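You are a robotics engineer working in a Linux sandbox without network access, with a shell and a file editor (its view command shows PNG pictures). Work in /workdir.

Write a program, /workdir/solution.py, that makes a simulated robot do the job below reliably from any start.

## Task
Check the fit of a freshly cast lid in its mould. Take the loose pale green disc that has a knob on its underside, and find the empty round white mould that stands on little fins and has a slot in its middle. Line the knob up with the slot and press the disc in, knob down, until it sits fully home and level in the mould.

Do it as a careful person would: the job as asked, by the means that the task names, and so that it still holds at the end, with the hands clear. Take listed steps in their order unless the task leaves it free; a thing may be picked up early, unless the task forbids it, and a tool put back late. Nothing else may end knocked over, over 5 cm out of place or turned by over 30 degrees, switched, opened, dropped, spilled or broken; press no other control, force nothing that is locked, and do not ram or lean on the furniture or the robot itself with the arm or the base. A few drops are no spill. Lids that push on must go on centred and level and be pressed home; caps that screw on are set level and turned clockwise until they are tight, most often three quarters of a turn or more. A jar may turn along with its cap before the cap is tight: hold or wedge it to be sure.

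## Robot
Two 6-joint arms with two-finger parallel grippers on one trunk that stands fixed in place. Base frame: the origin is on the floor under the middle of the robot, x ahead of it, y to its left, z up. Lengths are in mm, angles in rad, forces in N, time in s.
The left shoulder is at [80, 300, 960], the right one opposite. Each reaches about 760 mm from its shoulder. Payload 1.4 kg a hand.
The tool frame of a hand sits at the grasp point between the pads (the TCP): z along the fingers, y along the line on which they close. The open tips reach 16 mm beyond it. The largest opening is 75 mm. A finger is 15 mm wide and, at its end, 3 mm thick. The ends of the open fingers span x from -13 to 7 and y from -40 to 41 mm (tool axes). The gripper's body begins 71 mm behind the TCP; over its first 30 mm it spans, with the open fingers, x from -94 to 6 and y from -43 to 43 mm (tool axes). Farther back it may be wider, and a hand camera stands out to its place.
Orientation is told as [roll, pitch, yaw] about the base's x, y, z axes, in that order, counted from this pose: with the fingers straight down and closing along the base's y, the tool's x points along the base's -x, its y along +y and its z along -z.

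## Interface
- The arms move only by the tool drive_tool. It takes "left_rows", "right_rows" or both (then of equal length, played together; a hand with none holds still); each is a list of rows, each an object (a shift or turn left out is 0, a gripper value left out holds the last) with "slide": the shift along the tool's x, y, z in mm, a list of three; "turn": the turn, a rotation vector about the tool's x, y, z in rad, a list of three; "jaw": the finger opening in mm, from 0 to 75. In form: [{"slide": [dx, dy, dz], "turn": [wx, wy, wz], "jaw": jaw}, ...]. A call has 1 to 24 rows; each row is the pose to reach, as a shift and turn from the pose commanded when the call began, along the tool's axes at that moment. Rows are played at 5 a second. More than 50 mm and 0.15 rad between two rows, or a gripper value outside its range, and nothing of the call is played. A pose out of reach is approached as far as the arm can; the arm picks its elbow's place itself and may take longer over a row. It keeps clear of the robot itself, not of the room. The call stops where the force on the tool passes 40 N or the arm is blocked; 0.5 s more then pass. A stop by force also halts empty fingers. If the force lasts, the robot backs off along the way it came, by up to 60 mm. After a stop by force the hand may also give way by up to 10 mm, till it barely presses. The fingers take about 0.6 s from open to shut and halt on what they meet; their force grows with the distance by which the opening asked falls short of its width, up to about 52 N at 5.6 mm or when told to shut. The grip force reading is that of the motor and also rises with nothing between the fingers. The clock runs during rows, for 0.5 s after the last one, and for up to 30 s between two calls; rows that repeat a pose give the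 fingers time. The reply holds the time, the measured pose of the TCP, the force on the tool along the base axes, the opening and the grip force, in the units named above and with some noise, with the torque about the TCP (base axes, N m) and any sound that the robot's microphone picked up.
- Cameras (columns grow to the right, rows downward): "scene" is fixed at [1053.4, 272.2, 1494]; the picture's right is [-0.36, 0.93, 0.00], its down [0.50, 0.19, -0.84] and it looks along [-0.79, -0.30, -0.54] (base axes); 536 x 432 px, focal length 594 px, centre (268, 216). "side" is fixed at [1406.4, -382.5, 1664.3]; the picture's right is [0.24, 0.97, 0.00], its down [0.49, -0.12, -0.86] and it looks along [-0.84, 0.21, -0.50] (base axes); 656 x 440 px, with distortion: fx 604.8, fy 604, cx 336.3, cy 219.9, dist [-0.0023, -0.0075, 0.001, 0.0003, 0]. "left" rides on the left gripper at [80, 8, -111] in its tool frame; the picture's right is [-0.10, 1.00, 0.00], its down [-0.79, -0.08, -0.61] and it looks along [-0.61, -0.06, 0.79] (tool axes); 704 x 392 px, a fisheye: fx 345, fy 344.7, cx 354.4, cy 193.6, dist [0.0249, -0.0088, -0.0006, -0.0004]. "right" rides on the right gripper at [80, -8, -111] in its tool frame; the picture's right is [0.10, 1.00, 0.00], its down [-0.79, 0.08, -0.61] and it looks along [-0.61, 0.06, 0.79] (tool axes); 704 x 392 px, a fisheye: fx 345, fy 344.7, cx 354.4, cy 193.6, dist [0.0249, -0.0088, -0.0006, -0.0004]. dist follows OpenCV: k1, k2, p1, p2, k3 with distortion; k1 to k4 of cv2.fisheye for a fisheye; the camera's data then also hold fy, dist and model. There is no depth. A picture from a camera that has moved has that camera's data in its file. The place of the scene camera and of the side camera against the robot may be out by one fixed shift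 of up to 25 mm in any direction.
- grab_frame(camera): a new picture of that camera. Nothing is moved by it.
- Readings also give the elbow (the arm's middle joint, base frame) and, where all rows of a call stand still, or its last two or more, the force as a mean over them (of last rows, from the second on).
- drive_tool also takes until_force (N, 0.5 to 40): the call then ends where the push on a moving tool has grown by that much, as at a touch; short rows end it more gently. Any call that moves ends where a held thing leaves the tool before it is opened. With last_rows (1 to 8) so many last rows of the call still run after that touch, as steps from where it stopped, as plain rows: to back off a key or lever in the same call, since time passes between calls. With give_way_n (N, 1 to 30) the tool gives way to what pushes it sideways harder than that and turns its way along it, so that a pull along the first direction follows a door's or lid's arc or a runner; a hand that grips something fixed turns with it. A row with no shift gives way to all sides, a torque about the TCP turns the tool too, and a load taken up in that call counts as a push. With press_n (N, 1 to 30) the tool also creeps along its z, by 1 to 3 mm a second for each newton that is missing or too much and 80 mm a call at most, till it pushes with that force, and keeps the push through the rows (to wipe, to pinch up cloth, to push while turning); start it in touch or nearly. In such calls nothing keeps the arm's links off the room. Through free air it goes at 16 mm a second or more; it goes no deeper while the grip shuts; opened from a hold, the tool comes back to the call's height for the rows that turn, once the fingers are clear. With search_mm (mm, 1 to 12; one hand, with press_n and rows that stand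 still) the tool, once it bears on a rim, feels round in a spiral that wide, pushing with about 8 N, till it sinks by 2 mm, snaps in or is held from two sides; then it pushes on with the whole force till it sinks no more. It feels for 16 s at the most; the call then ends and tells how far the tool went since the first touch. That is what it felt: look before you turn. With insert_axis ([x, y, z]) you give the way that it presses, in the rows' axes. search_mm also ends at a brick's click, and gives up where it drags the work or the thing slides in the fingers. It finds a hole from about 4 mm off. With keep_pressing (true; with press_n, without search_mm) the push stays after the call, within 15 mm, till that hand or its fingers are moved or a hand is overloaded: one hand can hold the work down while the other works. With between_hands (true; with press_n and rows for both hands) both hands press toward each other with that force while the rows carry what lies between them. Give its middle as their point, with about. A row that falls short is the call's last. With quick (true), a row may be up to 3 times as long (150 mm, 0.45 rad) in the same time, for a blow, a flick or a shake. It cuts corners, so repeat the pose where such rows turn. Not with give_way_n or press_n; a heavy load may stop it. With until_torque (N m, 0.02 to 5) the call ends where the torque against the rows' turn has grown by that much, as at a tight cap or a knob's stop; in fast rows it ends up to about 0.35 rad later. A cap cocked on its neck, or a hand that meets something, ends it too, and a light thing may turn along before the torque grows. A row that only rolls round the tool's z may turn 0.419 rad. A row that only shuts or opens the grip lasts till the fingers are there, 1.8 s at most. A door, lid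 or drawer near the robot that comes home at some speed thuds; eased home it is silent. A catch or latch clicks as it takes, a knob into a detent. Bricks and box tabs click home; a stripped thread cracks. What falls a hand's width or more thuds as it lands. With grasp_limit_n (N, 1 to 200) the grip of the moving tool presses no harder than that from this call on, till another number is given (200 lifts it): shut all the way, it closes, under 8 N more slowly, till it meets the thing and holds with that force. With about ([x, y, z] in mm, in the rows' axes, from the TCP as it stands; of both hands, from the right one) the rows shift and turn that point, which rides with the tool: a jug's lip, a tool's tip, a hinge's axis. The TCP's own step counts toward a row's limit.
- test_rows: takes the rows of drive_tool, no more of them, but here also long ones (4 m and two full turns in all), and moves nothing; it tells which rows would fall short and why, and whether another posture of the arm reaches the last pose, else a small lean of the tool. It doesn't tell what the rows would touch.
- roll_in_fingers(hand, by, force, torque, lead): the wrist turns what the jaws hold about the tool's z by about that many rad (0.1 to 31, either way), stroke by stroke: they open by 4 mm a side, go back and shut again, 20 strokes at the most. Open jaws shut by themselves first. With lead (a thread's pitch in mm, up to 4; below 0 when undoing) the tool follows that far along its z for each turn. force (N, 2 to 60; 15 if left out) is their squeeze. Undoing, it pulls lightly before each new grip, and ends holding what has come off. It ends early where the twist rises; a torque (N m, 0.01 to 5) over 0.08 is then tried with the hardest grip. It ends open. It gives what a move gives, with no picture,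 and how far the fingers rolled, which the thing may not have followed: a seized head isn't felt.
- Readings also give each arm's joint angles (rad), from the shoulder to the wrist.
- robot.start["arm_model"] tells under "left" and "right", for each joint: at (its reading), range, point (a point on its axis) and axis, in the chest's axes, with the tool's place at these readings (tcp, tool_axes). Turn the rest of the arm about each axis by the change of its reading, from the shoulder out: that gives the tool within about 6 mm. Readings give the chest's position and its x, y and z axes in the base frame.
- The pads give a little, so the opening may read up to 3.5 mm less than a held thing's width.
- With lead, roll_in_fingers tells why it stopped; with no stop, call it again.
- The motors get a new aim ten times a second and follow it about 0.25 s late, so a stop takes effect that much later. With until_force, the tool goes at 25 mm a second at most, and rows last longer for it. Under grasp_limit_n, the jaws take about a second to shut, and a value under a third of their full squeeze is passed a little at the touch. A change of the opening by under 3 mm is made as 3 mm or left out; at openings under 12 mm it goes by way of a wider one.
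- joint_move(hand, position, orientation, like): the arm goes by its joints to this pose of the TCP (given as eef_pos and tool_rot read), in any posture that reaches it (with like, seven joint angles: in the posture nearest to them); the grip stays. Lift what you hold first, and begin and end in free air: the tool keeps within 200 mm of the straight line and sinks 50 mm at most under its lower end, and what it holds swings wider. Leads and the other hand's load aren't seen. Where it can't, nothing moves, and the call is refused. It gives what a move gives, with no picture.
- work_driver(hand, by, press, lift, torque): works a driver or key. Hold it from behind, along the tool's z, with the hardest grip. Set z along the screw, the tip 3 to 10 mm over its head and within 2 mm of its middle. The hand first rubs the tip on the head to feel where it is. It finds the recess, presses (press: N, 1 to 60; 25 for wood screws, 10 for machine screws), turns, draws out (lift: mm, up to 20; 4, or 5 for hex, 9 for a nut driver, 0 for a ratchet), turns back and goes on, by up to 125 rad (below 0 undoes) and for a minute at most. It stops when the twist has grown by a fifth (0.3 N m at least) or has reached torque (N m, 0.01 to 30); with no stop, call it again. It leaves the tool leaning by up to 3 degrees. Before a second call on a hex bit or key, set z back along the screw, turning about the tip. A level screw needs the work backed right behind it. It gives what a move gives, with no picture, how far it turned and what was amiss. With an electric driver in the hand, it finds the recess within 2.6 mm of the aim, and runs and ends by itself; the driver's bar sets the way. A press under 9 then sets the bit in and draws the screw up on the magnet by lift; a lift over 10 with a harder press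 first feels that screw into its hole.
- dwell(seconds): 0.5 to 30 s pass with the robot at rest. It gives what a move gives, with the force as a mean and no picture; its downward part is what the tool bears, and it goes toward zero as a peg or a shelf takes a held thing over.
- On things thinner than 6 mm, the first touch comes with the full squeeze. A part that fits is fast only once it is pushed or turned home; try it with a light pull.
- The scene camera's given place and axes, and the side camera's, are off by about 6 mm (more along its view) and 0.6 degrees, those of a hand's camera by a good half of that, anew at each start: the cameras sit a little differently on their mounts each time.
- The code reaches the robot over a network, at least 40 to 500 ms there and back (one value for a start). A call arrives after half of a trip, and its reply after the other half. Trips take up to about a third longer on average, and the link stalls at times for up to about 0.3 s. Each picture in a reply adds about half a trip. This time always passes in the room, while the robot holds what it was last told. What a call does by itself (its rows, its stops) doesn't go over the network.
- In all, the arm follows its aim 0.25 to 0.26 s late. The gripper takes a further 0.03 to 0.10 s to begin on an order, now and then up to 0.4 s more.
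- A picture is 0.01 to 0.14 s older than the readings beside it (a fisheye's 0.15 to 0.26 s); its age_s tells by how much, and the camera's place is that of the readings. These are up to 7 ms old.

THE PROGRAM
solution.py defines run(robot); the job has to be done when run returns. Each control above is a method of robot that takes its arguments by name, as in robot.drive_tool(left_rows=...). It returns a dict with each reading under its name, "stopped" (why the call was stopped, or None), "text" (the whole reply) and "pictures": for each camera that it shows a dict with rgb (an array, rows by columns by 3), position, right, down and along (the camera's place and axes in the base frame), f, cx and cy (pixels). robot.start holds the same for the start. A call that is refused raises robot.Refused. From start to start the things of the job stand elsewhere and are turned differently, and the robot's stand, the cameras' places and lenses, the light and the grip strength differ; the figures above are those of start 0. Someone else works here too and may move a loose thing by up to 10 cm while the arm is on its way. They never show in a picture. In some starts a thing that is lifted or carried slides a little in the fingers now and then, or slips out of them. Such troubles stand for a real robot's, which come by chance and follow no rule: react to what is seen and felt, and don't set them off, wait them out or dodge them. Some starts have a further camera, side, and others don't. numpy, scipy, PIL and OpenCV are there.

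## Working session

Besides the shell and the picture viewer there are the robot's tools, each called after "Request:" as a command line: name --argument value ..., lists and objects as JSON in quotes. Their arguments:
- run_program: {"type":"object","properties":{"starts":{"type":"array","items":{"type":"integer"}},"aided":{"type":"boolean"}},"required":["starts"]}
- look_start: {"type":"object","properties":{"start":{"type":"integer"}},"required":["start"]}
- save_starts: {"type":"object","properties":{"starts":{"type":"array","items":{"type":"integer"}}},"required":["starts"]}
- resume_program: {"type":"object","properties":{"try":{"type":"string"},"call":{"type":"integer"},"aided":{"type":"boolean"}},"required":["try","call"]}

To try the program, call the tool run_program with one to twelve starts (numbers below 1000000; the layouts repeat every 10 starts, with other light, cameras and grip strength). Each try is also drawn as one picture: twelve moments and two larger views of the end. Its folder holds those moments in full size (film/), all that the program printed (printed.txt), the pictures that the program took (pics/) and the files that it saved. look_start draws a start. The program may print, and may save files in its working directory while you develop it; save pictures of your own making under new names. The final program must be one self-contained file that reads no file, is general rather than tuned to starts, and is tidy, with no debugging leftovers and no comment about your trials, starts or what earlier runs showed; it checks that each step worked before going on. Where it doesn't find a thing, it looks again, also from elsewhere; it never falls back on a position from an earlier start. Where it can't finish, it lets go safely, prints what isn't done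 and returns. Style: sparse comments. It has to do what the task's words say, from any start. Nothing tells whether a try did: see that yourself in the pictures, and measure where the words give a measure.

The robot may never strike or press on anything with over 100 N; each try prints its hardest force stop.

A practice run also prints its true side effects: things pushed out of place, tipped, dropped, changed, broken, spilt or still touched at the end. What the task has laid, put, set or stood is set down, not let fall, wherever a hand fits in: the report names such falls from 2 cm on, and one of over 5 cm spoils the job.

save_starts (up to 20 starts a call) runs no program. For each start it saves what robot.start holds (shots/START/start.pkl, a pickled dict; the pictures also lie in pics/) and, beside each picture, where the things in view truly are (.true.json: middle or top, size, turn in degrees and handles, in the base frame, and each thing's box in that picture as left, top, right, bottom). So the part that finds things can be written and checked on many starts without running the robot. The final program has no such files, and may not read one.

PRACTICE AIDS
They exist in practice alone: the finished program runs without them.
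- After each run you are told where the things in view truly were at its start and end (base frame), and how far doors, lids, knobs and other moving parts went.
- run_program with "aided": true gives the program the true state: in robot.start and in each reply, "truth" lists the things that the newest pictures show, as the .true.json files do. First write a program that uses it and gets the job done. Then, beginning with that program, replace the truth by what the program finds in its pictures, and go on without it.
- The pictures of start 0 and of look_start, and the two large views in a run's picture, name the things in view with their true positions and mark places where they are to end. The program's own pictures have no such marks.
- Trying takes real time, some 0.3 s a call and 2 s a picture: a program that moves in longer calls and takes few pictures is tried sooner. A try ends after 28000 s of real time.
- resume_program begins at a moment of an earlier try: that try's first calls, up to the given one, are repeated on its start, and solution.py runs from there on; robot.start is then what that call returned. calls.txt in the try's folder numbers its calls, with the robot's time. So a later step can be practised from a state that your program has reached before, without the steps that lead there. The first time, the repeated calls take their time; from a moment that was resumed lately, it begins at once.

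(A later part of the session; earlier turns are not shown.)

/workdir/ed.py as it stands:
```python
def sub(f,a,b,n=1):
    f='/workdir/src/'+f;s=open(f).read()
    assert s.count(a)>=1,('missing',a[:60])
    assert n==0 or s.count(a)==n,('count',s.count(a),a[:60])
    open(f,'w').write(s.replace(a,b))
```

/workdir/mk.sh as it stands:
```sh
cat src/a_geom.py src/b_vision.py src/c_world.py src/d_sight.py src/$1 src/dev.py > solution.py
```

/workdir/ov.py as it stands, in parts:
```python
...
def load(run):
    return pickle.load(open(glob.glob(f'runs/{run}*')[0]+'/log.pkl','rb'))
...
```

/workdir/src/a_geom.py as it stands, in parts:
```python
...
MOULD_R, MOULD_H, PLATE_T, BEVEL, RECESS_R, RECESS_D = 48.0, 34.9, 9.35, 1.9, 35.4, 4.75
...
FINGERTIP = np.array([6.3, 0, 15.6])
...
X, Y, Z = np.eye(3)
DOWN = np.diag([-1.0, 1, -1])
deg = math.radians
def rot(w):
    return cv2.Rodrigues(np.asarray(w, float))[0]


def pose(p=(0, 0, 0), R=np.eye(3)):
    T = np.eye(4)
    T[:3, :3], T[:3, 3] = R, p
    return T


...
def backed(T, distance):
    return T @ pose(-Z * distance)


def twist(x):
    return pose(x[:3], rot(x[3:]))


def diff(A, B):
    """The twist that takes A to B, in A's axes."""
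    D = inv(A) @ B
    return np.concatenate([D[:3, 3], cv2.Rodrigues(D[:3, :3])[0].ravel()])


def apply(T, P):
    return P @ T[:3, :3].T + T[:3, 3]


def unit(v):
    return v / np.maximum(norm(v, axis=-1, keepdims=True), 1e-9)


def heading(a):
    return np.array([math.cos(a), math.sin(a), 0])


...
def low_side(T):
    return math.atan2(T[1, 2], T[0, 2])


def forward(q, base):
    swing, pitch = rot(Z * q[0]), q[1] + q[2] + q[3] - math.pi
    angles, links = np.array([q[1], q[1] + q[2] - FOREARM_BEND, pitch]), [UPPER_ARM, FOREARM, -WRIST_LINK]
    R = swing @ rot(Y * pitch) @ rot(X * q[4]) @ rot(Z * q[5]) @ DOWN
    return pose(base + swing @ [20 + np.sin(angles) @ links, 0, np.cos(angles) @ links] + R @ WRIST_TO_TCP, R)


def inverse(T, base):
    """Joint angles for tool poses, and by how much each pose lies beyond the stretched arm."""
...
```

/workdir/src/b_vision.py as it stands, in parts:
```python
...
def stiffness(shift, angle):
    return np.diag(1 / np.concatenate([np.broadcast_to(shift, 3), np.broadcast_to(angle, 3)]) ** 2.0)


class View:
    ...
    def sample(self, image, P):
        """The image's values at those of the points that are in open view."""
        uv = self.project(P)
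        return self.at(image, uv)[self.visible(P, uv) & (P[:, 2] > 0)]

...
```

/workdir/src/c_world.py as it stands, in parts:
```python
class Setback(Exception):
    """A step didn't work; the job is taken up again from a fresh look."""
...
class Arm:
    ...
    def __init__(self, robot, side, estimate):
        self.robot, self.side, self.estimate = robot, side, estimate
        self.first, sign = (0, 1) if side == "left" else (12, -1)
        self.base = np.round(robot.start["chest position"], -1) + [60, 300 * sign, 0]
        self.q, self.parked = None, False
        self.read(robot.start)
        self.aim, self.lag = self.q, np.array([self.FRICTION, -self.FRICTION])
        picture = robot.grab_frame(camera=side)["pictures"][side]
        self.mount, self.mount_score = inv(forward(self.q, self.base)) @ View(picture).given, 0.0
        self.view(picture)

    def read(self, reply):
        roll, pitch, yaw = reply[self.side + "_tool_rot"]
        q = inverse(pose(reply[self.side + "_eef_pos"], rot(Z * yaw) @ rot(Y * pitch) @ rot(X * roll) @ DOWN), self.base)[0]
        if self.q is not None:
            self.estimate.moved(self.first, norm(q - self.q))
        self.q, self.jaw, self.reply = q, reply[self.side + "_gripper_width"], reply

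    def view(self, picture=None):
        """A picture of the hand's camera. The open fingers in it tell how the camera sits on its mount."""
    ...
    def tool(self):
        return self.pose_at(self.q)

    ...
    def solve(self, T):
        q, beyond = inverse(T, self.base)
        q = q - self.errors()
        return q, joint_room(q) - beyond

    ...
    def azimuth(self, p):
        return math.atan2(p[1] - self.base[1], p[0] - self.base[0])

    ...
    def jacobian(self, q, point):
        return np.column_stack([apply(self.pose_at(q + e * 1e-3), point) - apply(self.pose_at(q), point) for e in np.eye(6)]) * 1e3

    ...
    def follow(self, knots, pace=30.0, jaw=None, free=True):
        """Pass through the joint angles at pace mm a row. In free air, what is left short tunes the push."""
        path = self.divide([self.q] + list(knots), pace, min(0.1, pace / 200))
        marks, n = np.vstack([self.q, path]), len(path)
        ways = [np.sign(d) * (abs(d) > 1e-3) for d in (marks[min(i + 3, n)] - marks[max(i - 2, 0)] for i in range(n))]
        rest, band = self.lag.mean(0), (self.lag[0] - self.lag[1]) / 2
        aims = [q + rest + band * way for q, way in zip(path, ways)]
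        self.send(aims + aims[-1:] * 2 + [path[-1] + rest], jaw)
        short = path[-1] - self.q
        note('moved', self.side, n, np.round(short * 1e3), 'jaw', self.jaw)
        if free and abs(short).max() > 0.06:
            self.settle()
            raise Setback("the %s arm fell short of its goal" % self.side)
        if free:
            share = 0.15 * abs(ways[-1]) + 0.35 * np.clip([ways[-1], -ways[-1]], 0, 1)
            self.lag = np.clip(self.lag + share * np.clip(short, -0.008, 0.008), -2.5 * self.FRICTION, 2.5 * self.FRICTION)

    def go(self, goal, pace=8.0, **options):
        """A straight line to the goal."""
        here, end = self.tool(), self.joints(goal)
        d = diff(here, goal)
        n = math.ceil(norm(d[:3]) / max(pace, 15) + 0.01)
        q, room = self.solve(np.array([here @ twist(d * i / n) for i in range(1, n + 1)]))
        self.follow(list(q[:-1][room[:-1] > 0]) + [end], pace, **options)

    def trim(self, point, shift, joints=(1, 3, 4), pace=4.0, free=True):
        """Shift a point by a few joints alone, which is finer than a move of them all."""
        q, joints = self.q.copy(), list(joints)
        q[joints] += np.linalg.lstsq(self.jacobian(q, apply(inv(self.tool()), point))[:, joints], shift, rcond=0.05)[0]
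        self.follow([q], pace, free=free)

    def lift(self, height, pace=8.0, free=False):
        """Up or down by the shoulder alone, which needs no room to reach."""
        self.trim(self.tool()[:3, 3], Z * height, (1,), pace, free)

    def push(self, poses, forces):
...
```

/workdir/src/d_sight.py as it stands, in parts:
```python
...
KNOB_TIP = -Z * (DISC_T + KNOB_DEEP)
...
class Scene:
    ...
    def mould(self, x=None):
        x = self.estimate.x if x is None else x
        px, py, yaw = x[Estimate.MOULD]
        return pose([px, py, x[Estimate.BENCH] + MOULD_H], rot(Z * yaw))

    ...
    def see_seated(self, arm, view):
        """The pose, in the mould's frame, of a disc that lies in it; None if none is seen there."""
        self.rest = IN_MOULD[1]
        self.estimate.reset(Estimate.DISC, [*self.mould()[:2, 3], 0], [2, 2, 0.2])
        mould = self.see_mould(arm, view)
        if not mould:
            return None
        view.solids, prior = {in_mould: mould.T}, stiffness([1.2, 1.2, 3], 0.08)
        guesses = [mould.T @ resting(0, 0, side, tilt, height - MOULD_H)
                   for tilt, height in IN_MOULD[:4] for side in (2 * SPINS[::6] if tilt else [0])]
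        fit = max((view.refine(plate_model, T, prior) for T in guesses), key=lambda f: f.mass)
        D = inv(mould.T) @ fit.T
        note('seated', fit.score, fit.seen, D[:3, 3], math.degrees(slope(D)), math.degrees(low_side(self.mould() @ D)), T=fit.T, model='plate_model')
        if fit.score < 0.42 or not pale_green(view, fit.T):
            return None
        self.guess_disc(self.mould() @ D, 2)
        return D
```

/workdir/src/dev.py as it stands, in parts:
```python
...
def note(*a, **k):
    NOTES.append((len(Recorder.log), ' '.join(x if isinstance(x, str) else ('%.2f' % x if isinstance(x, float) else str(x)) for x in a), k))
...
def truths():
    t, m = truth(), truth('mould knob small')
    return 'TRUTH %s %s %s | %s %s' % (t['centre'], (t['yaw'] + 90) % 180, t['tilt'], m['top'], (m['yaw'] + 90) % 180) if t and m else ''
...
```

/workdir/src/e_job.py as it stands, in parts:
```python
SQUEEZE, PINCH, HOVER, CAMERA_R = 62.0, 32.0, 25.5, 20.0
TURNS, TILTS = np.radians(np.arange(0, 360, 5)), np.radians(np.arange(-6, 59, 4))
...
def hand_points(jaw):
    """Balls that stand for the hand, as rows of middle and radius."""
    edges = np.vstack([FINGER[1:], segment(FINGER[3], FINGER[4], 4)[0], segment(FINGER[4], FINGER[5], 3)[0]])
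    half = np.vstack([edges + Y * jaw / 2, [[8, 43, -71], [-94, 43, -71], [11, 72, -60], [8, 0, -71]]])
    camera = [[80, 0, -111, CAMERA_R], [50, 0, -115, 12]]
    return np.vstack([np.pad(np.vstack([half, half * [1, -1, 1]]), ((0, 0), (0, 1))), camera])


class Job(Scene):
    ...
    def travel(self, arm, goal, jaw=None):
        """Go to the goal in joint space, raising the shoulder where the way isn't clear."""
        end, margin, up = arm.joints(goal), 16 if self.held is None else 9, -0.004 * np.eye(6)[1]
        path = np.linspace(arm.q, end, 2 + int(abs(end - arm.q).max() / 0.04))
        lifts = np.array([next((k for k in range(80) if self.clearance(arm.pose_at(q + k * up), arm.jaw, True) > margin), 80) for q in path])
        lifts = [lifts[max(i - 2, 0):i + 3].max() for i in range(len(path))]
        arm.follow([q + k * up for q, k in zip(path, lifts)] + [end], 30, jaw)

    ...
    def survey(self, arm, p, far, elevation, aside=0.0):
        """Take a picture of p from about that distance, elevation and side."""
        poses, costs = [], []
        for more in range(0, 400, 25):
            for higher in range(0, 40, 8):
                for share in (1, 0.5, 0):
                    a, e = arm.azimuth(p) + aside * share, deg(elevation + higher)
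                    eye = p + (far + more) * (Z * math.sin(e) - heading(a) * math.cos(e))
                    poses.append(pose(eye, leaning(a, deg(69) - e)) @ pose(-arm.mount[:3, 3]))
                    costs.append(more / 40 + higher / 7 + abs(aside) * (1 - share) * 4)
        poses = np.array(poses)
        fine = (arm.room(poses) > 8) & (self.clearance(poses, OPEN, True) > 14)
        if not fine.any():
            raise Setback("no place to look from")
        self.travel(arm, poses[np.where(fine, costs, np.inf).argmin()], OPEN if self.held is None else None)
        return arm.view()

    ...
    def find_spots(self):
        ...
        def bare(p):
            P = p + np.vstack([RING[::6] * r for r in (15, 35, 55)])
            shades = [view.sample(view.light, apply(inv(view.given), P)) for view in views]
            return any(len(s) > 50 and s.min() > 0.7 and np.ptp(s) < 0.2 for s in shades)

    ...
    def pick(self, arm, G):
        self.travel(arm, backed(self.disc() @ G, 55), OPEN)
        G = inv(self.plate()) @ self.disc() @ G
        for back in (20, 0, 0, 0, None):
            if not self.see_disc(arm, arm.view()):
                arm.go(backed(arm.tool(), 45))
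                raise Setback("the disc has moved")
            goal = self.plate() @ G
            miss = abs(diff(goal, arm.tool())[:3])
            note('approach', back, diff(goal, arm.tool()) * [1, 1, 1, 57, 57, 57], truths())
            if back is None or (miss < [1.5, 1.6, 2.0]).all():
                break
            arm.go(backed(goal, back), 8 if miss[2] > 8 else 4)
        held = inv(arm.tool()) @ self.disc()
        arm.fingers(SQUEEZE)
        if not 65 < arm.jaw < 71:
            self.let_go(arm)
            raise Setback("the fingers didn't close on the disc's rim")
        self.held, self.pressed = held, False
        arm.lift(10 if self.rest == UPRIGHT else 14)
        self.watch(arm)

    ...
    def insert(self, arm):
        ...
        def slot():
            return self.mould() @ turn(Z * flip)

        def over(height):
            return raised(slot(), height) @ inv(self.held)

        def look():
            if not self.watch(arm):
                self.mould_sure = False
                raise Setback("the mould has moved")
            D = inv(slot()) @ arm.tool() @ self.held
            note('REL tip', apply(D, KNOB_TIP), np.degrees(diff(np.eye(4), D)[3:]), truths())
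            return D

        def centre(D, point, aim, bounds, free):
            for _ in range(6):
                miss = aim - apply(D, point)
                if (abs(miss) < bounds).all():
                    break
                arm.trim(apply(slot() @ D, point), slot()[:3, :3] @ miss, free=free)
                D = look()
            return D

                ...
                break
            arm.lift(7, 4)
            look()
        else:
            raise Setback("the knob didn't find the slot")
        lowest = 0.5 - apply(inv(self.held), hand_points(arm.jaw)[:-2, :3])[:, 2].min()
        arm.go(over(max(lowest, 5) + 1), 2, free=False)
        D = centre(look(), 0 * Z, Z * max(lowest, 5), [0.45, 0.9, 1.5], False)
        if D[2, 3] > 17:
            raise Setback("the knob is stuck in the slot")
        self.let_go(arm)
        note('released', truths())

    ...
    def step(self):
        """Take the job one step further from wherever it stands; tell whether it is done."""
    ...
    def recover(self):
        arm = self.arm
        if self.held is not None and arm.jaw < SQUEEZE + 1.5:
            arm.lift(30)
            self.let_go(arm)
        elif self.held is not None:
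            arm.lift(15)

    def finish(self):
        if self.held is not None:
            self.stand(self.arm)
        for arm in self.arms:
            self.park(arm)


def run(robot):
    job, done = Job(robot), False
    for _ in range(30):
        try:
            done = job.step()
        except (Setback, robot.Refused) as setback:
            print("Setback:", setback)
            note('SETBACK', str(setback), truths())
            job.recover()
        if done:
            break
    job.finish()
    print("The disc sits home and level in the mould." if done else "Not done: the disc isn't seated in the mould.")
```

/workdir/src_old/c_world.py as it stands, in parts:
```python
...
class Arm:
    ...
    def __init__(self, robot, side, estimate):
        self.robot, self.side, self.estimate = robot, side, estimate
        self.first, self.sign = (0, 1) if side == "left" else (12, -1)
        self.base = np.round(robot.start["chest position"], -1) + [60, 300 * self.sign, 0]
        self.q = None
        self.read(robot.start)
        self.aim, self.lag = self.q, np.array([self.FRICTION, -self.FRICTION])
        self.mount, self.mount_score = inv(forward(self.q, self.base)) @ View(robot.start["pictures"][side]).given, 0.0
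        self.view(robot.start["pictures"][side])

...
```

```bash
cd /workdir; cat > t24.py <<'E'
from ov import *
np.set_printoptions(precision=1,suppress=True,linewidth=200)
L,N=load(sys.argv[1]);side=sys.argv[2];lo,hi=int(sys.argv[3]),int(sys.argv[4])
base=np.array([60,300 if side=='left' else -300,960.])
def T_of(r):
    ro,p,y=r[side+'_tool_rot'];return pose(r[side+'_eef_pos'],rot(Z*y)@rot(Y*p)@rot(X*ro)@DOWN)
mount=None;Ms=[]
for i,(n,kw,r) in enumerate(L):
    if n=='drive_tool': last=r
    if n=='grab_frame' and kw['camera']==side and i>8: Ms.append(inv(T_of(last))@View(r['pictures'][side]).given)
mount=Ms[0]@twist(np.mean([diff(Ms[0],M) for M in Ms],0));print('mount scatter',np.std([diff(mount,M) for M in Ms],0)*[1,1,1,1e3,1e3,1e3])
for i,(n,kw,r) in enumerate(L):
    if n=='drive_tool': last=r
    if n=='grab_frame' and kw['camera']==side and lo<=i<=hi:
        p=r['pictures'][side]
        q=inverse(T_of(last),base)[0];j=np.array(last[side+'_joint angles'])[[0,1,3,4,5,6]]
        qc=inverse(View(p).given@inv(mount),base)[0]
        if i<lo+2: print(last[side+'_joint angles'],last[side+'_tool_rot'],last[side+'_eef_pos'],list(p['position']),list(p['along']),last[side+'_elbow'],q.round(3).tolist());q0,j0=q,j
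        print(i,'pose',(q-q0)*1e3,'joint',(j-j0)*1e3,'cam',(qc-q0)*1e3)
E
python t24.py 010_start2 right 50 86
```

```text
mount scatter [0.3 0.2 0.5 0.8 0.9 0.7]
[0.538, 0.857, 0.0, 0.915, 0.532, 1.44, -0.082] [0.04, -0.845, 0.658] [583.3, 32.8, 949.8] [np.float64(483.4), np.float64(-60.9), np.float64(963.2)] [np.float64(0.7294), np.float64(0.6809), np.float64(-0.0666)] [249.0, -188.1, 1133.1] [0.537, 0.855, 0.919, 0.529, 0.13, 0.081]
51 pose [0. 0. 0. 0. 0. 0.] joint [0. 0. 0. 0. 0. 0.] cam [ 0.4  0.4 -1.2  1.2  0.7  0.8]
53 pose [-1.1  6.6  6.2 -5.9 -1.2  0. ] joint [-2.  5.  7. -5.  2.  0.] cam [-1.2  5.9  6.2 -4.9 -1.1  1.2]
55 pose [ 0.9  4.4  9.8 -5.4 -3.4  0.1] joint [ 0.  3. 14. -8.  3.  0.] cam [ 0.   3.1 13.2 -8.4 -2.4  0.9]
57 pose [ -0.6   0.9  14.4 -10.1   3.5  -0.5] joint [ -2.   0.  15. -10.  -4.   2.] cam [ -0.8  -0.5  16.  -10.8   4.2  -0.6]
59 pose [ -0.4  -1.8  10.8 -17.4  -3.6  -1.9] joint [ -2.  -4.  15. -21.   3.   2.] cam [ -0.4  -4.2  14.8 -19.3  -3.8  -1.3]
61 pose [-0.4 -0.3  8.2 -2.4  5.9  0.8] joint [ 0. -4. 14. -5. -4.  2.] cam [ 0.4 -3.4 13.5 -5.5  4.5 -0. ]
63 pose [ -0.4  -3.1   9.8 -13.8  -1.1  -0.4] joint [  0.  -4.  12. -14.   2.   2.] cam [  0.   -3.3   9.5 -12.8  -1.1  -0.2]
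65 pose [ 0.1 -0.8  9.2 -9.6 -1.5 -1.5] joint [  0.  -4.  15. -14.   2.   2.] cam [ -0.4  -3.7  14.7 -13.4  -0.   -0.4]
67 pose [ 0.2 -4.6 12.  -9.9  5.6  1. ] joint [  0.  -5.  14. -12.  -4.   2.] cam [  0.4  -5.   13.3 -11.1   3.4  -0. ]
69 pose [-1.2 -0.8  0.6 -7.5  5.5  0.1] joint [ -2.  -5.   8. -14.  -4.   2.] cam [ -0.7  -4.    6.8 -12.5   4.5  -0. ]
71 pose [-0.1  8.9 -6.4 -2.1  5.   0.1] joint [ 0.  7. -2. -5. -5.  0.] cam [-0.5  6.6 -2.4 -4.2  5.2  0.8]
73 pose [  1.2   2.7 -10.2   1.    5.6   1.3] joint [ 1.  2. -9.  0. -4.  0.] cam [  1.5   3.1 -13.7   4.5   4.    0.2]
75 pose [  1.3  -5.6  11.5 -16.5  -2.9  -7.7] joint [  0.  -7.  14. -17.   3.   9.] cam [  0.7  -6.9  13.4 -17.1  -2.   -6.8]
77 pose [  0.2  -7.3  11.5 -11.7  -2.1  -7.4] joint [  0.  -9.  14. -14.   2.   9.] cam [  0.6  -9.3  15.9 -14.4  -1.6  -7. ]
79 pose [ 2.   0.7  7.3 -8.6 -3.2 -7.3] joint [  1.  -2.  12. -10.   3.   9.] cam [  0.1  -2.   12.3 -10.5  -3.1  -7.1]
81 pose [  2.2  -7.4   9.8 -12.9  -2.6  -5.7] joint [  1.  -9.  12. -14.   5.   9.] cam [  2.7  -8.4  10.6 -12.4  -4.2  -6.4]
83 pose [  1.2  -4.5  13.6 -16.3   2.9  -7.3] joint [  0.  -7.  19. -19.  -4.   9.] cam [  0.4  -6.   16.6 -17.6   3.9  -7.1]
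85 pose [  1.8   7.1  12.2 -15.5   1.2  -8.2] joint [  1.   5.  17. -19.   0.   9.] cam [  1.9   3.8  18.2 -18.8   2.1  -7.5]
```

```bash
cd /workdir; cat > t25.py <<'E'
from ov import *
np.set_printoptions(precision=2,suppress=True,linewidth=200)
runs=sys.argv[1:];W=300
img=np.full((W*len(runs),W*6,3),255,np.uint8)
for ri,run in enumerate(runs):
    L,N=load(run);offs=[]
    for side in ('left','right'):
        base=np.array([60,300 if side=='left' else -300,960.])
        def T_of(r):
            ro,p,y=r[side+'_tool_rot'];return pose(r[side+'_eef_pos'],rot(Z*y)@rot(Y*p)@rot(X*ro)@DOWN)
        def J(r): return np.array(r[side+'_joint angles'])[[0,1,3,4,5,6]]*[1,1,1,1,-1,-1]+[0,0,0,0,math.pi/2,0]
        C=T_of(L[0][2]);q0=J(L[0][2])
        for i,(n,kw,r) in enumerate(L):
            if n=='drive_tool' and side+'_rows' in kw:
                R=kw[side+'_rows'];A=[inverse(C@twist(np.array(w['slide']+w['turn'])),base)[0] for w in R];C=C@twist(np.array(R[-1]['slide']+R[-1]['turn']))
                q=J(r);offs.append(np.r_[(inverse(T_of(r),base)[0]-q)*1e3,diff(forward(q,base),T_of(r))[:3]])
                if 3<len(R)<24:
                  for j in range(6):
                    push,got=(A[-2]-q0)[j]*1e3,(q-q0)[j]*1e3
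                    x=np.clip(push,-48,48);y=push-got
                    cv2.circle(img,(int(j*W+W/2+x*3),int(ri*W+W/2-np.clip(y,-35,35)*4)),3,(0,0,255) if side=='left' else (255,0,0),-1)
                q0=q
    print(run,np.mean(offs,0),np.std(offs,0))
    for j in range(6):
        cv2.rectangle(img,(j*W,ri*W),(j*W+W,ri*W+W),(0,0,0));cv2.line(img,(j*W+W//2-105,ri*W+W//2+140),(j*W+W//2+105,ri*W+W//2-140),(0,160,0))
        for g in range(-30,31,10): cv2.line(img,(j*W,ri*W+W//2-g*4),(j*W+W,ri*W+W//2-g*4),(200,200,200) if g else (0,0,0))
cv2.imwrite('v/a.png',img)
E
python t25.py 010_start2 010_start0 009_start2 009_start4
```

```text
010_start2 [-33.88   0.38  -0.3    0.03  -0.35   1.31   5.88 -14.72  -3.77] [175.93   1.09   2.3    1.92   7.16   7.7   30.58  75.38  20.  ]
010_start0 [-0.13  0.25 -0.32  0.11  0.07  0.13 -0.02 -0.02  0.02] [0.59 1.06 1.92 1.61 1.07 1.   0.32 0.28 0.24]
009_start2 [-0.06  0.07 -0.22  0.41 -0.08 -0.22  0.03 -0.03 -0.02] [0.54 0.95 1.49 1.34 1.01 0.95 0.42 0.29 0.24]
009_start4 [-0.2   0.08 -0.18  0.22  0.15  0.04 -0.   -0.09 -0.  ] [0.59 0.88 1.19 1.11 0.9  0.92 0.39 0.31 0.24]
```

View /workdir/v/a.png

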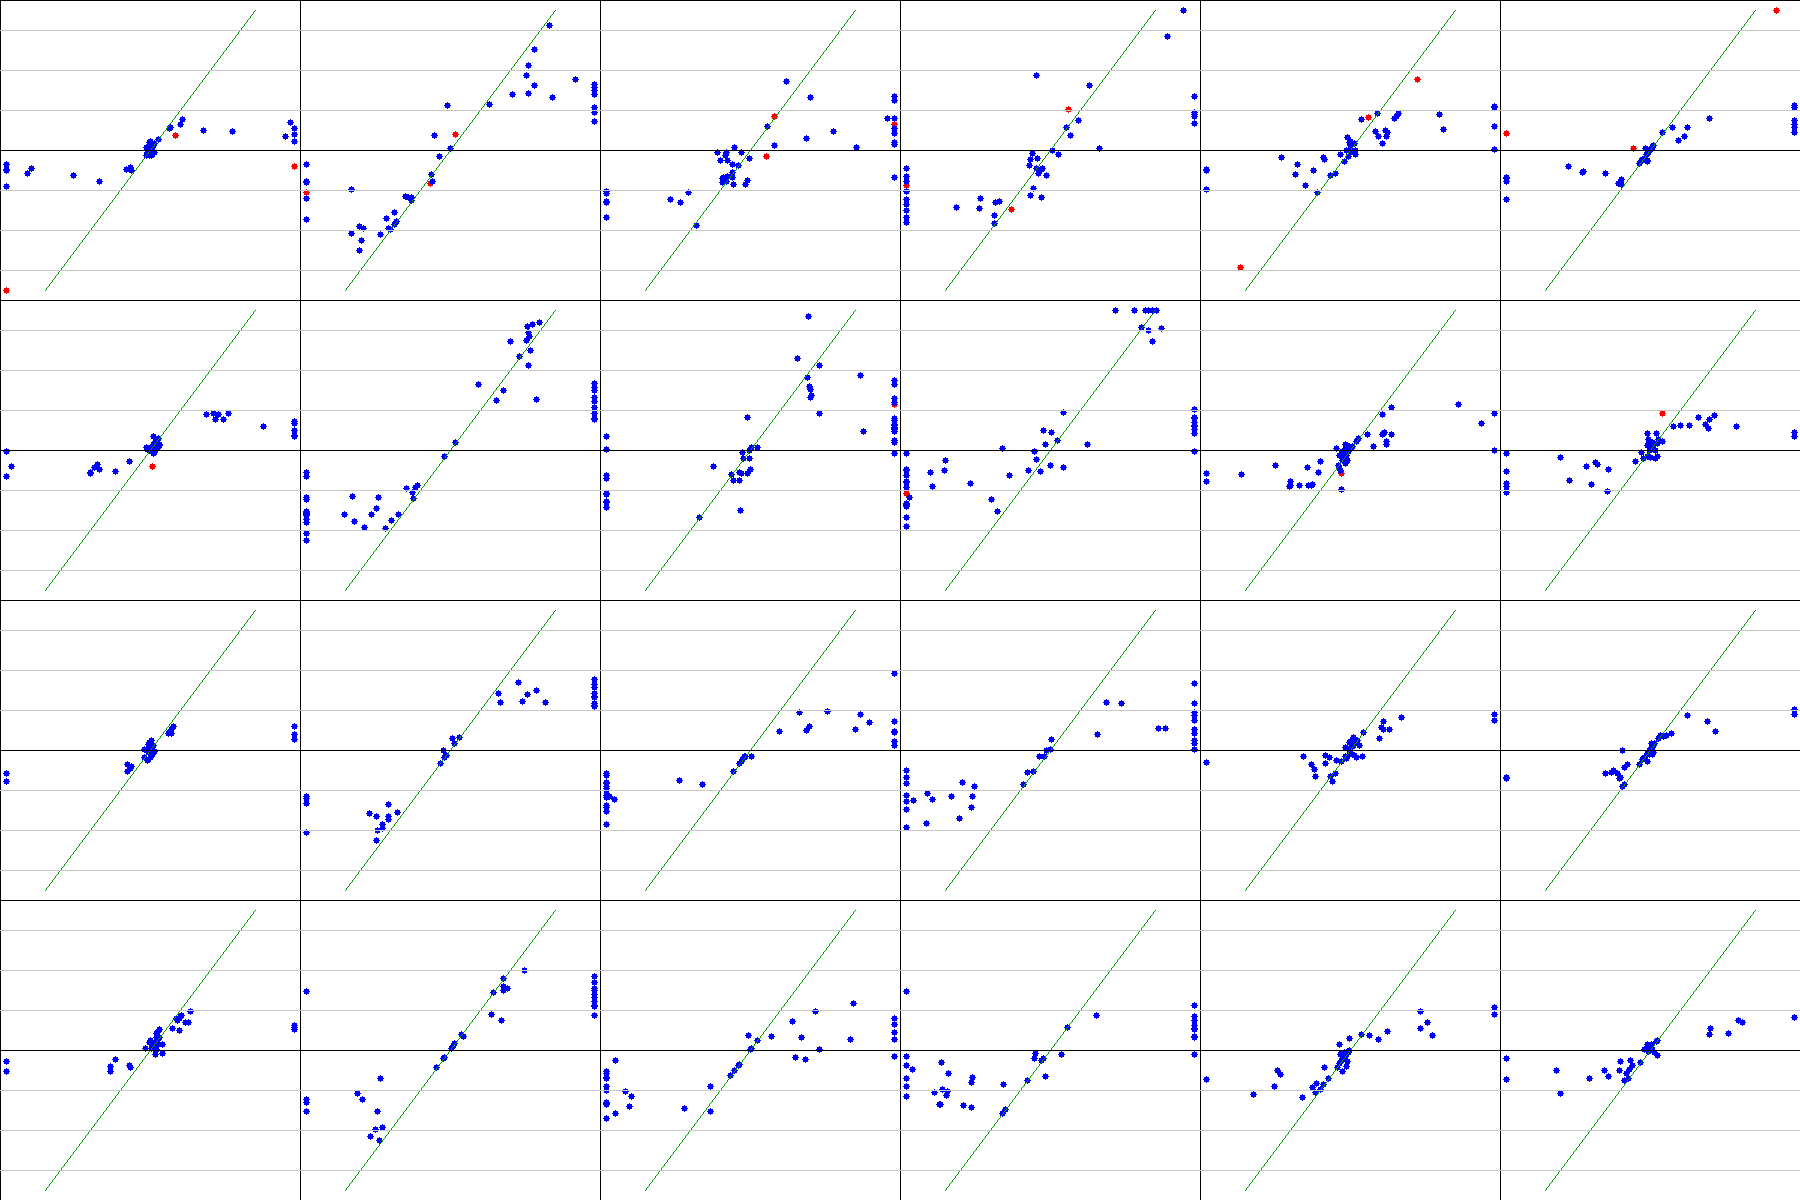

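```bash
cd /workdir; python - <<'E'
from ov import *
np.set_printoptions(precision=3,suppress=True,linewidth=200)
L,N=load('010_start2')
for side in ('left','right'):
    base=np.array([60,300 if side=='left' else -300,960.])
    def T_of(r):
        ro,p,y=r[side+'_tool_rot'];return pose(r[side+'_eef_pos'],rot(Z*y)@rot(Y*p)@rot(X*ro)@DOWN)
    def J(r): return np.array(r[side+'_joint angles'])[[0,1,3,4,5,6]]*[1,1,1,1,-1,-1]+[0,0,0,0,math.pi/2,0]
    for i,(n,kw,r) in enumerate(L):
        if n=='drive_tool' and abs(inverse(T_of(r),base)[0]-J(r)).max()>.02: print(side,i,inverse(T_of(r),base)[0],r[side+'_joint angles'],r[side+'_eef_pos'],r[side+'_tool_rot'])
E
```

```text
left 7 [-0.475  0.573  0.914  1.074  0.015  0.021] [0.475, 0.574, 0.0, 0.911, 1.075, 1.585, 0.021] [503.0, 74.3, 1037.2] [0.002, -0.581, -0.45]
left 8 [-0.473  0.573  0.917  1.077  0.008  0.02 ] [0.473, 0.572, 0.0, 0.918, 1.077, 1.58, 0.019] [501.7, 74.2, 1035.6] [-0.005, -0.574, -0.45]
left 10 [ 0.005 -0.277  1.834  1.337 -0.017 -0.004] [-0.003, -0.278, 0.0, 1.834, 1.337, 1.553, -0.003] [268.2, 298.3, 1033.6] [-0.016, -0.248, 0.0]
left 11 [-0.001 -0.275  1.834  1.334 -0.01   0.004] [0.002, -0.276, 0.0, 1.834, 1.333, 1.56, 0.003] [269.2, 297.9, 1033.3] [-0.011, -0.249, 0.003]
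left 14 [-0.001 -0.274  1.833  1.334 -0.01   0.004] [0.0, -0.274, 0.0, 1.834, 1.333, 1.56, 0.003] [269.3, 298.0, 1033.3] [-0.011, -0.249, 0.003]
left 16 [-0.001 -0.274  1.833  1.334 -0.01   0.004] [0.0, -0.274, 0.0, 1.833, 1.333, 1.56, 0.003] [269.3, 298.0, 1033.3] [-0.011, -0.249, 0.003]
left 18 [-0.001 -0.274  1.833  1.334 -0.01   0.004] [0.0, -0.274, 0.0, 1.833, 1.333, 1.56, 0.003] [269.4, 298.0, 1033.3] [-0.011, -0.249, 0.003]
left 19 [-0.001 -0.274  1.833  1.334 -0.01   0.004] [0.002, -0.274, 0.0, 1.833, 1.333, 1.56, 0.003] [269.4, 298.0, 1033.4] [-0.011, -0.249, 0.003]
left 21 [-0.001 -0.274  1.833  1.334 -0.01   0.004] [0.002, -0.274, 0.0, 1.833, 1.333, 1.56, 0.003] [269.4, 298.0, 1033.4] [-0.011, -0.249, 0.003]
left 23 [-0.001 -0.273  1.832  1.334 -0.01   0.004] [0.002, -0.274, 0.0, 1.833, 1.333, 1.56, 0.003] [269.5, 297.9, 1033.4] [-0.011, -0.249, 0.003]
left 24 [-0.001 -0.273  1.832  1.334 -0.01   0.004] [0.002, -0.274, 0.0, 1.833, 1.333, 1.56, 0.003] [269.5, 297.9, 1033.4] [-0.011, -0.249, 0.003]
left 28 [-0.001 -0.273  1.832  1.334 -0.01   0.004] [0.002, -0.274, 0.0, 1.833, 1.333, 1.56, 0.003] [269.5, 297.9, 1033.4] [-0.011, -0.249, 0.003]
left 29 [-0.001 -0.273  1.832  1.334 -0.01   0.004] [0.002, -0.274, 0.0, 1.833, 1.333, 1.56, 0.003] [269.5, 297.9, 1033.4] [-0.011, -0.249, 0.003]
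left 30 [-0.001 -0.273  1.832  1.334 -0.01   0.004] [0.002, -0.274, 0.0, 1.833, 1.333, 1.56, 0.003] [269.5, 297.9, 1033.4] [-0.011, -0.249, 0.003]
left 32 [-0.001 -0.273  1.832  1.334 -0.01   0.004] [0.002, -0.274, 0.0, 1.833, 1.333, 1.56, 0.003] [269.6, 297.9, 1033.4] [-0.011, -0.249, 0.003]
left 34 [-0.001 -0.273  1.832  1.334 -0.01   0.004] [0.002, -0.274, 0.0, 1.833, 1.333, 1.56, 0.003] [269.6, 298.0, 1033.4] [-0.011, -0.249, 0.003]
left 36 [-0.001 -0.273  1.832  1.334 -0.01   0.004] [0.002, -0.274, 0.0, 1.833, 1.333, 1.56, 0.003] [269.6, 297.9, 1033.4] [-0.011, -0.249, 0.003]
```

```bash
cd /workdir; python - <<'E'
from ed import sub
sub('c_world.py','''        self.first, sign = (0, 1) if side == "left" else (12, -1)
        self.base = np.round(robot.start["chest position"], -1) + [60, 300 * sign, 0]''','''        self.first, self.sign = (0, 1) if side == "left" else (12, -1)
        self.base = np.round(robot.start["chest position"], -1) + [60, 300 * self.sign, 0]''')
sub('c_world.py','''        roll, pitch, yaw = reply[self.side + "_tool_rot"]
        q = inverse(pose(reply[self.side + "_eef_pos"], rot(Z * yaw) @ rot(Y * pitch) @ rot(X * roll) @ DOWN), self.base)[0]
''','''        """The tool's pose and the joint angles are both read coarsely; together they are finer."""
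        roll, pitch, yaw = reply[self.side + "_tool_rot"]
        q = inverse(pose(reply[self.side + "_eef_pos"], rot(Z * yaw) @ rot(Y * pitch) @ rot(X * roll) @ DOWN), self.base)[0]
        a = reply[self.side + "_joint angles"]
        gap = np.array([-self.sign * a[0], a[1], a[3], a[4], self.sign * (a[5] - math.pi / 2), self.sign * a[6]]) - q
        if abs(gap).max() < 0.03:
            J = np.column_stack([diff(forward(q, self.base), forward(q + e * 1e-3, self.base)) * 1e3 for e in np.eye(6)])
            q = q + np.linalg.solve(J.T @ stiffness(0.2, 1e-3) @ J * 6e-4 ** 2 + np.eye(6), gap)
''')
sub('c_world.py','''(abs(d) > 1e-3) for d''','''(abs(d) > 1.5e-3) for d''')
sub('c_world.py','''        rest, band = self.lag.mean(0), (self.lag[0] - self.lag[1]) / 2
        aims = [q + rest + band * way for q, way in zip(path, ways)]
''','''        rest = np.clip(self.lag.mean(0), -self.FRICTION / 3, self.FRICTION / 3)
        aims = [q + np.select([way > 0, way < 0], list(self.lag), rest) for q, way in zip(path, ways)]
''')
sub('c_world.py','''    def trim(self, point, shift, joints=(1, 3, 4), pace=4.0, free=True):
        """Shift a point by a few joints alone, which is finer than a move of them all."""
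        q, joints = self.q.copy(), list(joints)
        q[joints] += np.linalg.lstsq(self.jacobian(q, apply(inv(self.tool()), point))[:, joints], shift, rcond=0.05)[0]
        self.follow([q], pace, free=free)

    def lift(self, height, pace=8.0, free=False):
        """Up or down by the shoulder alone, which needs no room to reach."""
        self.trim(self.tool()[:3, 3], Z * height, (1,), pace, free)
''','''    def trim(self, point, shift, free=True):
        """Shift a point by the wrist alone, which is far finer than the whole arm. Given x and y only, z is left open."""
        J = self.jacobian(self.q, apply(inv(self.tool()), point))[:len(shift), 3:5]
        self.follow([self.q + np.r_[0, 0, 0, np.linalg.lstsq(J, shift, rcond=0.1)[0], 0]], 4, free=free)

    def lift(self, height, pace=8.0, free=False):
        """Up or down by the shoulder alone, which needs no room to reach."""
        self.follow([self.q + SHOULDER * height / self.jacobian(self.q, FINGERTIP)[2, 1]], pace, free=free)
''')
sub('a_geom.py','''DOWN = np.diag''','''SHOULDER = np.eye(6)[1]
DOWN = np.diag''')
sub('e_job.py','-0.004 * np.eye(6)[1]','-0.004 * SHOULDER')
sub('e_job.py','for higher in range(0, 40, 8):','for higher in range(-18, 40, 6):')
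sub('e_job.py','''a, e = arm.azimuth(p) + aside * share, deg(elevation + higher)''','''a, e = arm.azimuth(p) + aside * share, deg(max(12, elevation + higher))''')
sub('e_job.py','more / 40 + higher / 7','more / 40 + abs(higher) / 7')
sub('e_job.py','SQUEEZE, PINCH, HOVER, CAMERA_R = 62.0, 32.0, 25.5, 20.0','SQUEEZE, PINCH, HOVER, CAMERA_R = 62.0, 32.0, 27.0, 20.0')
sub('e_job.py','''            if back is None or (miss < [1.5, 1.6, 2.0]).all():
                break
            arm.go(backed(goal, back), 8 if miss[2] > 8 else 4)
''','''            if back is None or (miss < [2.0, 1.6, 2.5]).all():
                break
            if miss[2] < 2.5:
                arm.trim(arm.tool()[:3, 3], goal[:3, 3] - arm.tool()[:3, 3])
            else:
                arm.go(backed(goal, back), 8 if miss[2] > 8 else 4)
''')
s=open('src/e_job.py').read()
i,j=s.index('        def centre(D, point'),s.index('''        if D[2, 3] > 17:''')
s=s[:i]+'''        def centre(D, point, across, bounds, heights, free):
            for _ in range(8):
                miss = np.array([0, across]) - apply(D, point)[:2]
                if not heights[0] < D[2, 3] < heights[1]:
                    arm.lift(np.mean(heights) - D[2, 3], 3, free)
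                elif (abs(miss) > bounds).any():
                    arm.trim(apply(slot() @ D, point), slot()[:2, :2] @ miss, free)
                else:
                    break
                D = look()
            return D

        back = heading(low_side(over(0))) * 45
        self.travel(arm, pose(-back) @ over(36))
        look()
        arm.go(over(35), 8)
        look()
        for across in (0, 0, 0.7, -0.7, 0, 1.3, -1.3):
            arm.go(over(HOVER + 1), 4)
            D = look()
            if norm(diff(np.eye(4), D)[3:]) > deg(2):
                arm.go(over(HOVER + 1), 4)
                D = look()
            D = centre(D, KNOB_TIP, across, [1.0, 0.35], (HOVER - 4, HOVER + 5), True)
            arm.lift(14 - D[2, 3], 3)
            D = look()
            if apply(D, KNOB_TIP)[2] < -RECESS_D - 2.4:
                break
            arm.lift(HOVER + 2 - D[2, 3], 4)
            look()
        else:
            raise Setback("the knob didn't find the slot")
        lowest = max(5, -apply(inv(self.held), hand_points(arm.jaw)[:-2, :3])[:, 2].min())
        D = centre(D, 0 * Z, 0, [0.6, 1.2], (lowest - 2, lowest + 4), False)
'''+s[j:]
s=s.replace('''            shades = [view.sample(view.light, apply(inv(view.given), P)) for view in views]
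            return any(len(s) > 50 and''','''            P = P[norm((P - disc)[:, :2], axis=1) > 80]
            shades = [view.sample(view.light, apply(inv(view.given), P)) for view in views]
            return not len(P) or any(len(s) > 0.8 * len(P) and''')
s=s[:s.index('def run(robot)')]+'''def run(robot):
    job, done, upset = Job(robot), False, False
    for _ in range(30):
        try:
            if upset:
                job.recover()
            upset, done = False, job.step()
        except (Setback, robot.Refused) as setback:
            upset = True
            print("Setback:", setback)
            note('SETBACK', str(setback), truths())
        if done:
            break
    job.finish()
    print("The disc sits home and level in the mould." if done else "Not done: the disc isn't seated in the mould.")
'''
open('src/e_job.py','w').write(s)
sub('d_sight.py','''        D = inv(mould.T) @ fit.T
''','''        D = inv(mould.T) @ fit.T
        # Distance is the least sure part of the fit; the recess fixes it.
        ray = unit(D[:3, 3] - inv(mould.T)[:3, 3])
        D[:3, 3] -= ray * np.clip(D[:2, 3] @ ray[:2] / (ray[:2] @ ray[:2]), -4, 4)
''')
E
sh mk.sh e_job.py
```

```text
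(no output)
```

Request:
run_program --starts '[9,3,6,5]' --aided true

```text
start 9: the program ran to its end; ended at 286 s after 131 calls; force stops 0; side effects: mould knob small was pushed out of place; picture: runs/011_start9/film.png
truly, at the start (base frame, mm): knobbed disc casting middle [553.0, -107.0, 913.0], turned 77.0 degrees; mould knob small top [728.0, 65.0, 930.0], turned 82.0 degrees; finishing drawer middle [703.0, -390.0, 775.0], slid to 0.0 (shut 0.0, open 360.0); mould drawer middle [703.0, 190.0, 775.0], slid to 0.0 (shut 0.0, open 360.0); ink pad middle [799.0, 305.0, 907.0], turned -90.0 degrees; small finned lid mould middle [728.0, 65.0, 917.0], turned 82.0 degrees; thank-you card middle [805.0, 175.0, 900.0], turned -96.0 degrees
truly, at the end (base frame, mm): knobbed disc casting middle [656.0, 86.0, 922.0], turned 123.0 degrees; mould knob small top [655.0, 87.0, 930.0], turned 122.0 degrees
truly, parts that move: finishing drawer slides from 0 (shut) to 360 (open) mm: 0 at the start, 0 to 0 on the way, 0 at the end; mould drawer slides from 0 (shut) to 360 (open) mm: 0 at the start, 0 to 0 on the way, 0 at the end; ink pad lid turns from 0 (shut) to 180 (open) degrees: 180 at the start, 180 to 180 on the way, 180 at the end; small stand spiral plate turns from -25 (shut) to 40 (open) degrees: 0 at the start, 0 to 0 on the way, 0 at the end; fourth pin of the small stand slides from -10 (shut) to 15 (open) mm: 0 at the start, 0 to 0 on the way, 0 at the end; small candle wick turns from -85 (shut) to 68 (open) degrees: 0 at the start, 0 to 0 on the way, 0 at the end; large candle wick turns from -85 (shut) to 68 (open) degrees: 0 at the start, 0 to 0 on the way, 0 at the end
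The disc sits home and level in the mould.

start 3: the program ran to its end; ended at 259 s after 113 calls; force stops 0; side effects: none; picture: runs/011_start3/film.png
truly, at the start (base frame, mm): knobbed disc casting middle [561.0, -104.0, 913.0], turned -34.0 degrees; mould knob small top [677.0, 41.0, 930.0], turned -175.0 degrees; finishing drawer middle [703.0, -390.0, 775.0], slid to 0.0 (shut 0.0, open 360.0); mould drawer middle [703.0, 190.0, 775.0], slid to 0.0 (shut 0.0, open 360.0); small finned lid mould middle [677.0, 41.0, 917.0], turned -175.0 degrees; ink pad middle [799.0, 305.0, 907.0], turned -90.0 degrees; thank-you card middle [805.0, 175.0, 900.0], turned -96.0 degrees
truly, at the end (base frame, mm): knobbed disc casting middle [634.0, 61.0, 922.0], turned 13.0 degrees; mould knob small top [634.0, 61.0, 930.0], turned -164.0 degrees
truly, parts that move: finishing drawer slides from 0 (shut) to 360 (open) mm: 0 at the start, 0 to 0 on the way, 0 at the end; mould drawer slides from 0 (shut) to 360 (open) mm: 0 at the start, 0 to 0 on the way, 0 at the end; ink pad lid turns from 0 (shut) to 180 (open) degrees: 180 at the start, 180 to 180 on the way, 180 at the end; small stand spiral plate turns from -25 (shut) to 40 (open) degrees: 0 at the start, 0 to 0 on the way, 0 at the end; small candle wick turns from -85 (shut) to 68 (open) degrees: 0 at the start, 0 to 0 on the way, 0 at the end; large candle wick turns from -85 (shut) to 68 (open) degrees: 0 at the start, 0 to 0 on the way, 0 at the end; fourth pin of the small stand slides from -10 (shut) to 15 (open) mm: 0 at the start, 0 to 0 on the way, 0 at the end
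The disc sits home and level in the mould.

start 6: the program ran to its end; ended at 171 s after 78 calls; force stops 0; side effects: none; picture: runs/011_start6/film.png
truly, at the start (base frame, mm): knobbed disc casting middle [498.0, -103.0, 913.0], turned -79.0 degrees; mould knob small top [598.0, 243.0, 930.0], turned -132.0 degrees; small finned lid mould middle [598.0, 243.0, 917.0], turned -132.0 degrees; mould drawer middle [603.0, 390.0, 775.0], slid to 0.0 (shut 0.0, open 360.0); finishing drawer middle [603.0, -190.0, 775.0], slid to 0.0 (shut 0.0, open 360.0); thank-you card middle [705.0, 375.0, 900.0], turned -96.0 degrees; vibrator switch middle [675.0, -470.0, 929.0], turned to -0.0 degrees (shut 0.0, open 50.0); vibration dial middle [677.0, -522.0, 934.0], turned to 0.0 degrees (shut 0.0, open 120.0); ink pad middle [699.0, 505.0, 907.0], turned -90.0 degrees
truly, at the end (base frame, mm): knobbed disc casting middle [597.0, 243.0, 922.0], turned -131.0 degrees; mould knob small top [598.0, 243.0, 930.0], turned -132.0 degrees; small finned lid mould middle [598.0, 243.0, 917.0], turned -132.0 degrees; finishing drawer middle [603.0, -190.0, 775.0], slid to 0.0 (shut 0.0, open 360.0); mould drawer middle [603.0, 390.0, 775.0], slid to 0.0 (shut 0.0, open 360.0); vibrator switch middle [675.0, -470.0, 929.0], turned to -0.0 degrees (shut 0.0, open 50.0)
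truly, parts that move: mould drawer slides from 0 (shut) to 360 (open) mm: 0 at the start, 0 to 0 on the way, 0 at the end; finishing drawer slides from 0 (shut) to 360 (open) mm: 0 at the start, 0 to 0 on the way, 0 at the end; vibrator switch turns from 0 (shut) to 50 (open) degrees: -0 at the start, -0 to -0 on the way, -0 at the end; vibration dial turns from 0 (shut) to 120 (open) degrees: 0 at the start, 0 to 0 on the way, 0 at the end; ink pad lid turns from 0 (shut) to 180 (open) degrees: 180 at the start, 180 to 180 on the way, 180 at the end; fourth pin of the small stand slides from -10 (shut) to 15 (open) mm: 0 at the start, 0 to 0 on the way, 0 at the end; first pin of the small stand slides from -10 (shut) to 15 (open) mm: 0 at the start, 0 to 0 on the way, 0 at the end; small candle wick turns from -85 (shut) to 68 (open) degrees: 0 at the start, 0 to 0 on the way, 0 at the end
The disc sits home and level in the mould.

start 5: the program ran to its end; ended at 947 s after 408 calls; force stops 0; side effects: none; picture: runs/011_start5/film.png
truly, at the start (base frame, mm): knobbed disc casting middle [559.0, -280.0, 913.0], turned 172.0 degrees; mould knob small top [582.0, 148.0, 930.0], turned -22.0 degrees; small finned lid mould middle [582.0, 148.0, 917.0], turned -22.0 degrees; finishing drawer middle [603.0, -340.0, 775.0], slid to 0.0 (shut 0.0, open 360.0); mould drawer middle [603.0, 240.0, 775.0], slid to 0.0 (shut 0.0, open 360.0); ink pad middle [699.0, 355.0, 907.0], turned -90.0 degrees; thank-you card middle [705.0, 225.0, 900.0], turned -96.0 degrees
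truly, at the end (base frame, mm): knobbed disc casting middle [557.0, -279.0, 913.0], turned -129.0 degrees; mould knob small top [582.0, 148.0, 930.0], turned -22.0 degrees; small finned lid mould middle [582.0, 148.0, 917.0], turned -22.0 degrees; finishing drawer middle [603.0, -340.0, 775.0], slid to 0.0 (shut 0.0, open 360.0); mould drawer middle [603.0, 240.0, 775.0], slid to 0.0 (shut 0.0, open 360.0)
truly, parts that move: finishing drawer slides from 0 (shut) to 360 (open) mm: 0 at the start, 0 to 0 on the way, 0 at the end; mould drawer slides from 0 (shut) to 360 (open) mm: 0 at the start, 0 to 0 on the way, 0 at the end; ink pad lid turns from 0 (shut) to 180 (open) degrees: 180 at the start, 180 to 180 on the way, 180 at the end; fourth pin of the small stand slides from -10 (shut) to 15 (open) mm: 0 at the start, 0 to 0 on the way, 0 at the end; first pin of the small stand slides from -10 (shut) to 15 (open) mm: 0 at the start, 0 to 0 on the way, 0 at the end; vibrator switch turns from 0 (shut) to 50 (open) degrees: -0 at the start, -0 to -0 on the way, -0 at the end; vibrating plate slides from -2 (shut) to 5 (open) mm: 0 at the start, 0 to 0 on the way, 0 at the end; vibration dial turns from 0 (shut) to 120 (open) degrees: 0 at the start, 0 to 0 on the way, 0 at the end
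Not done: the disc isn't seated in the mould.
```

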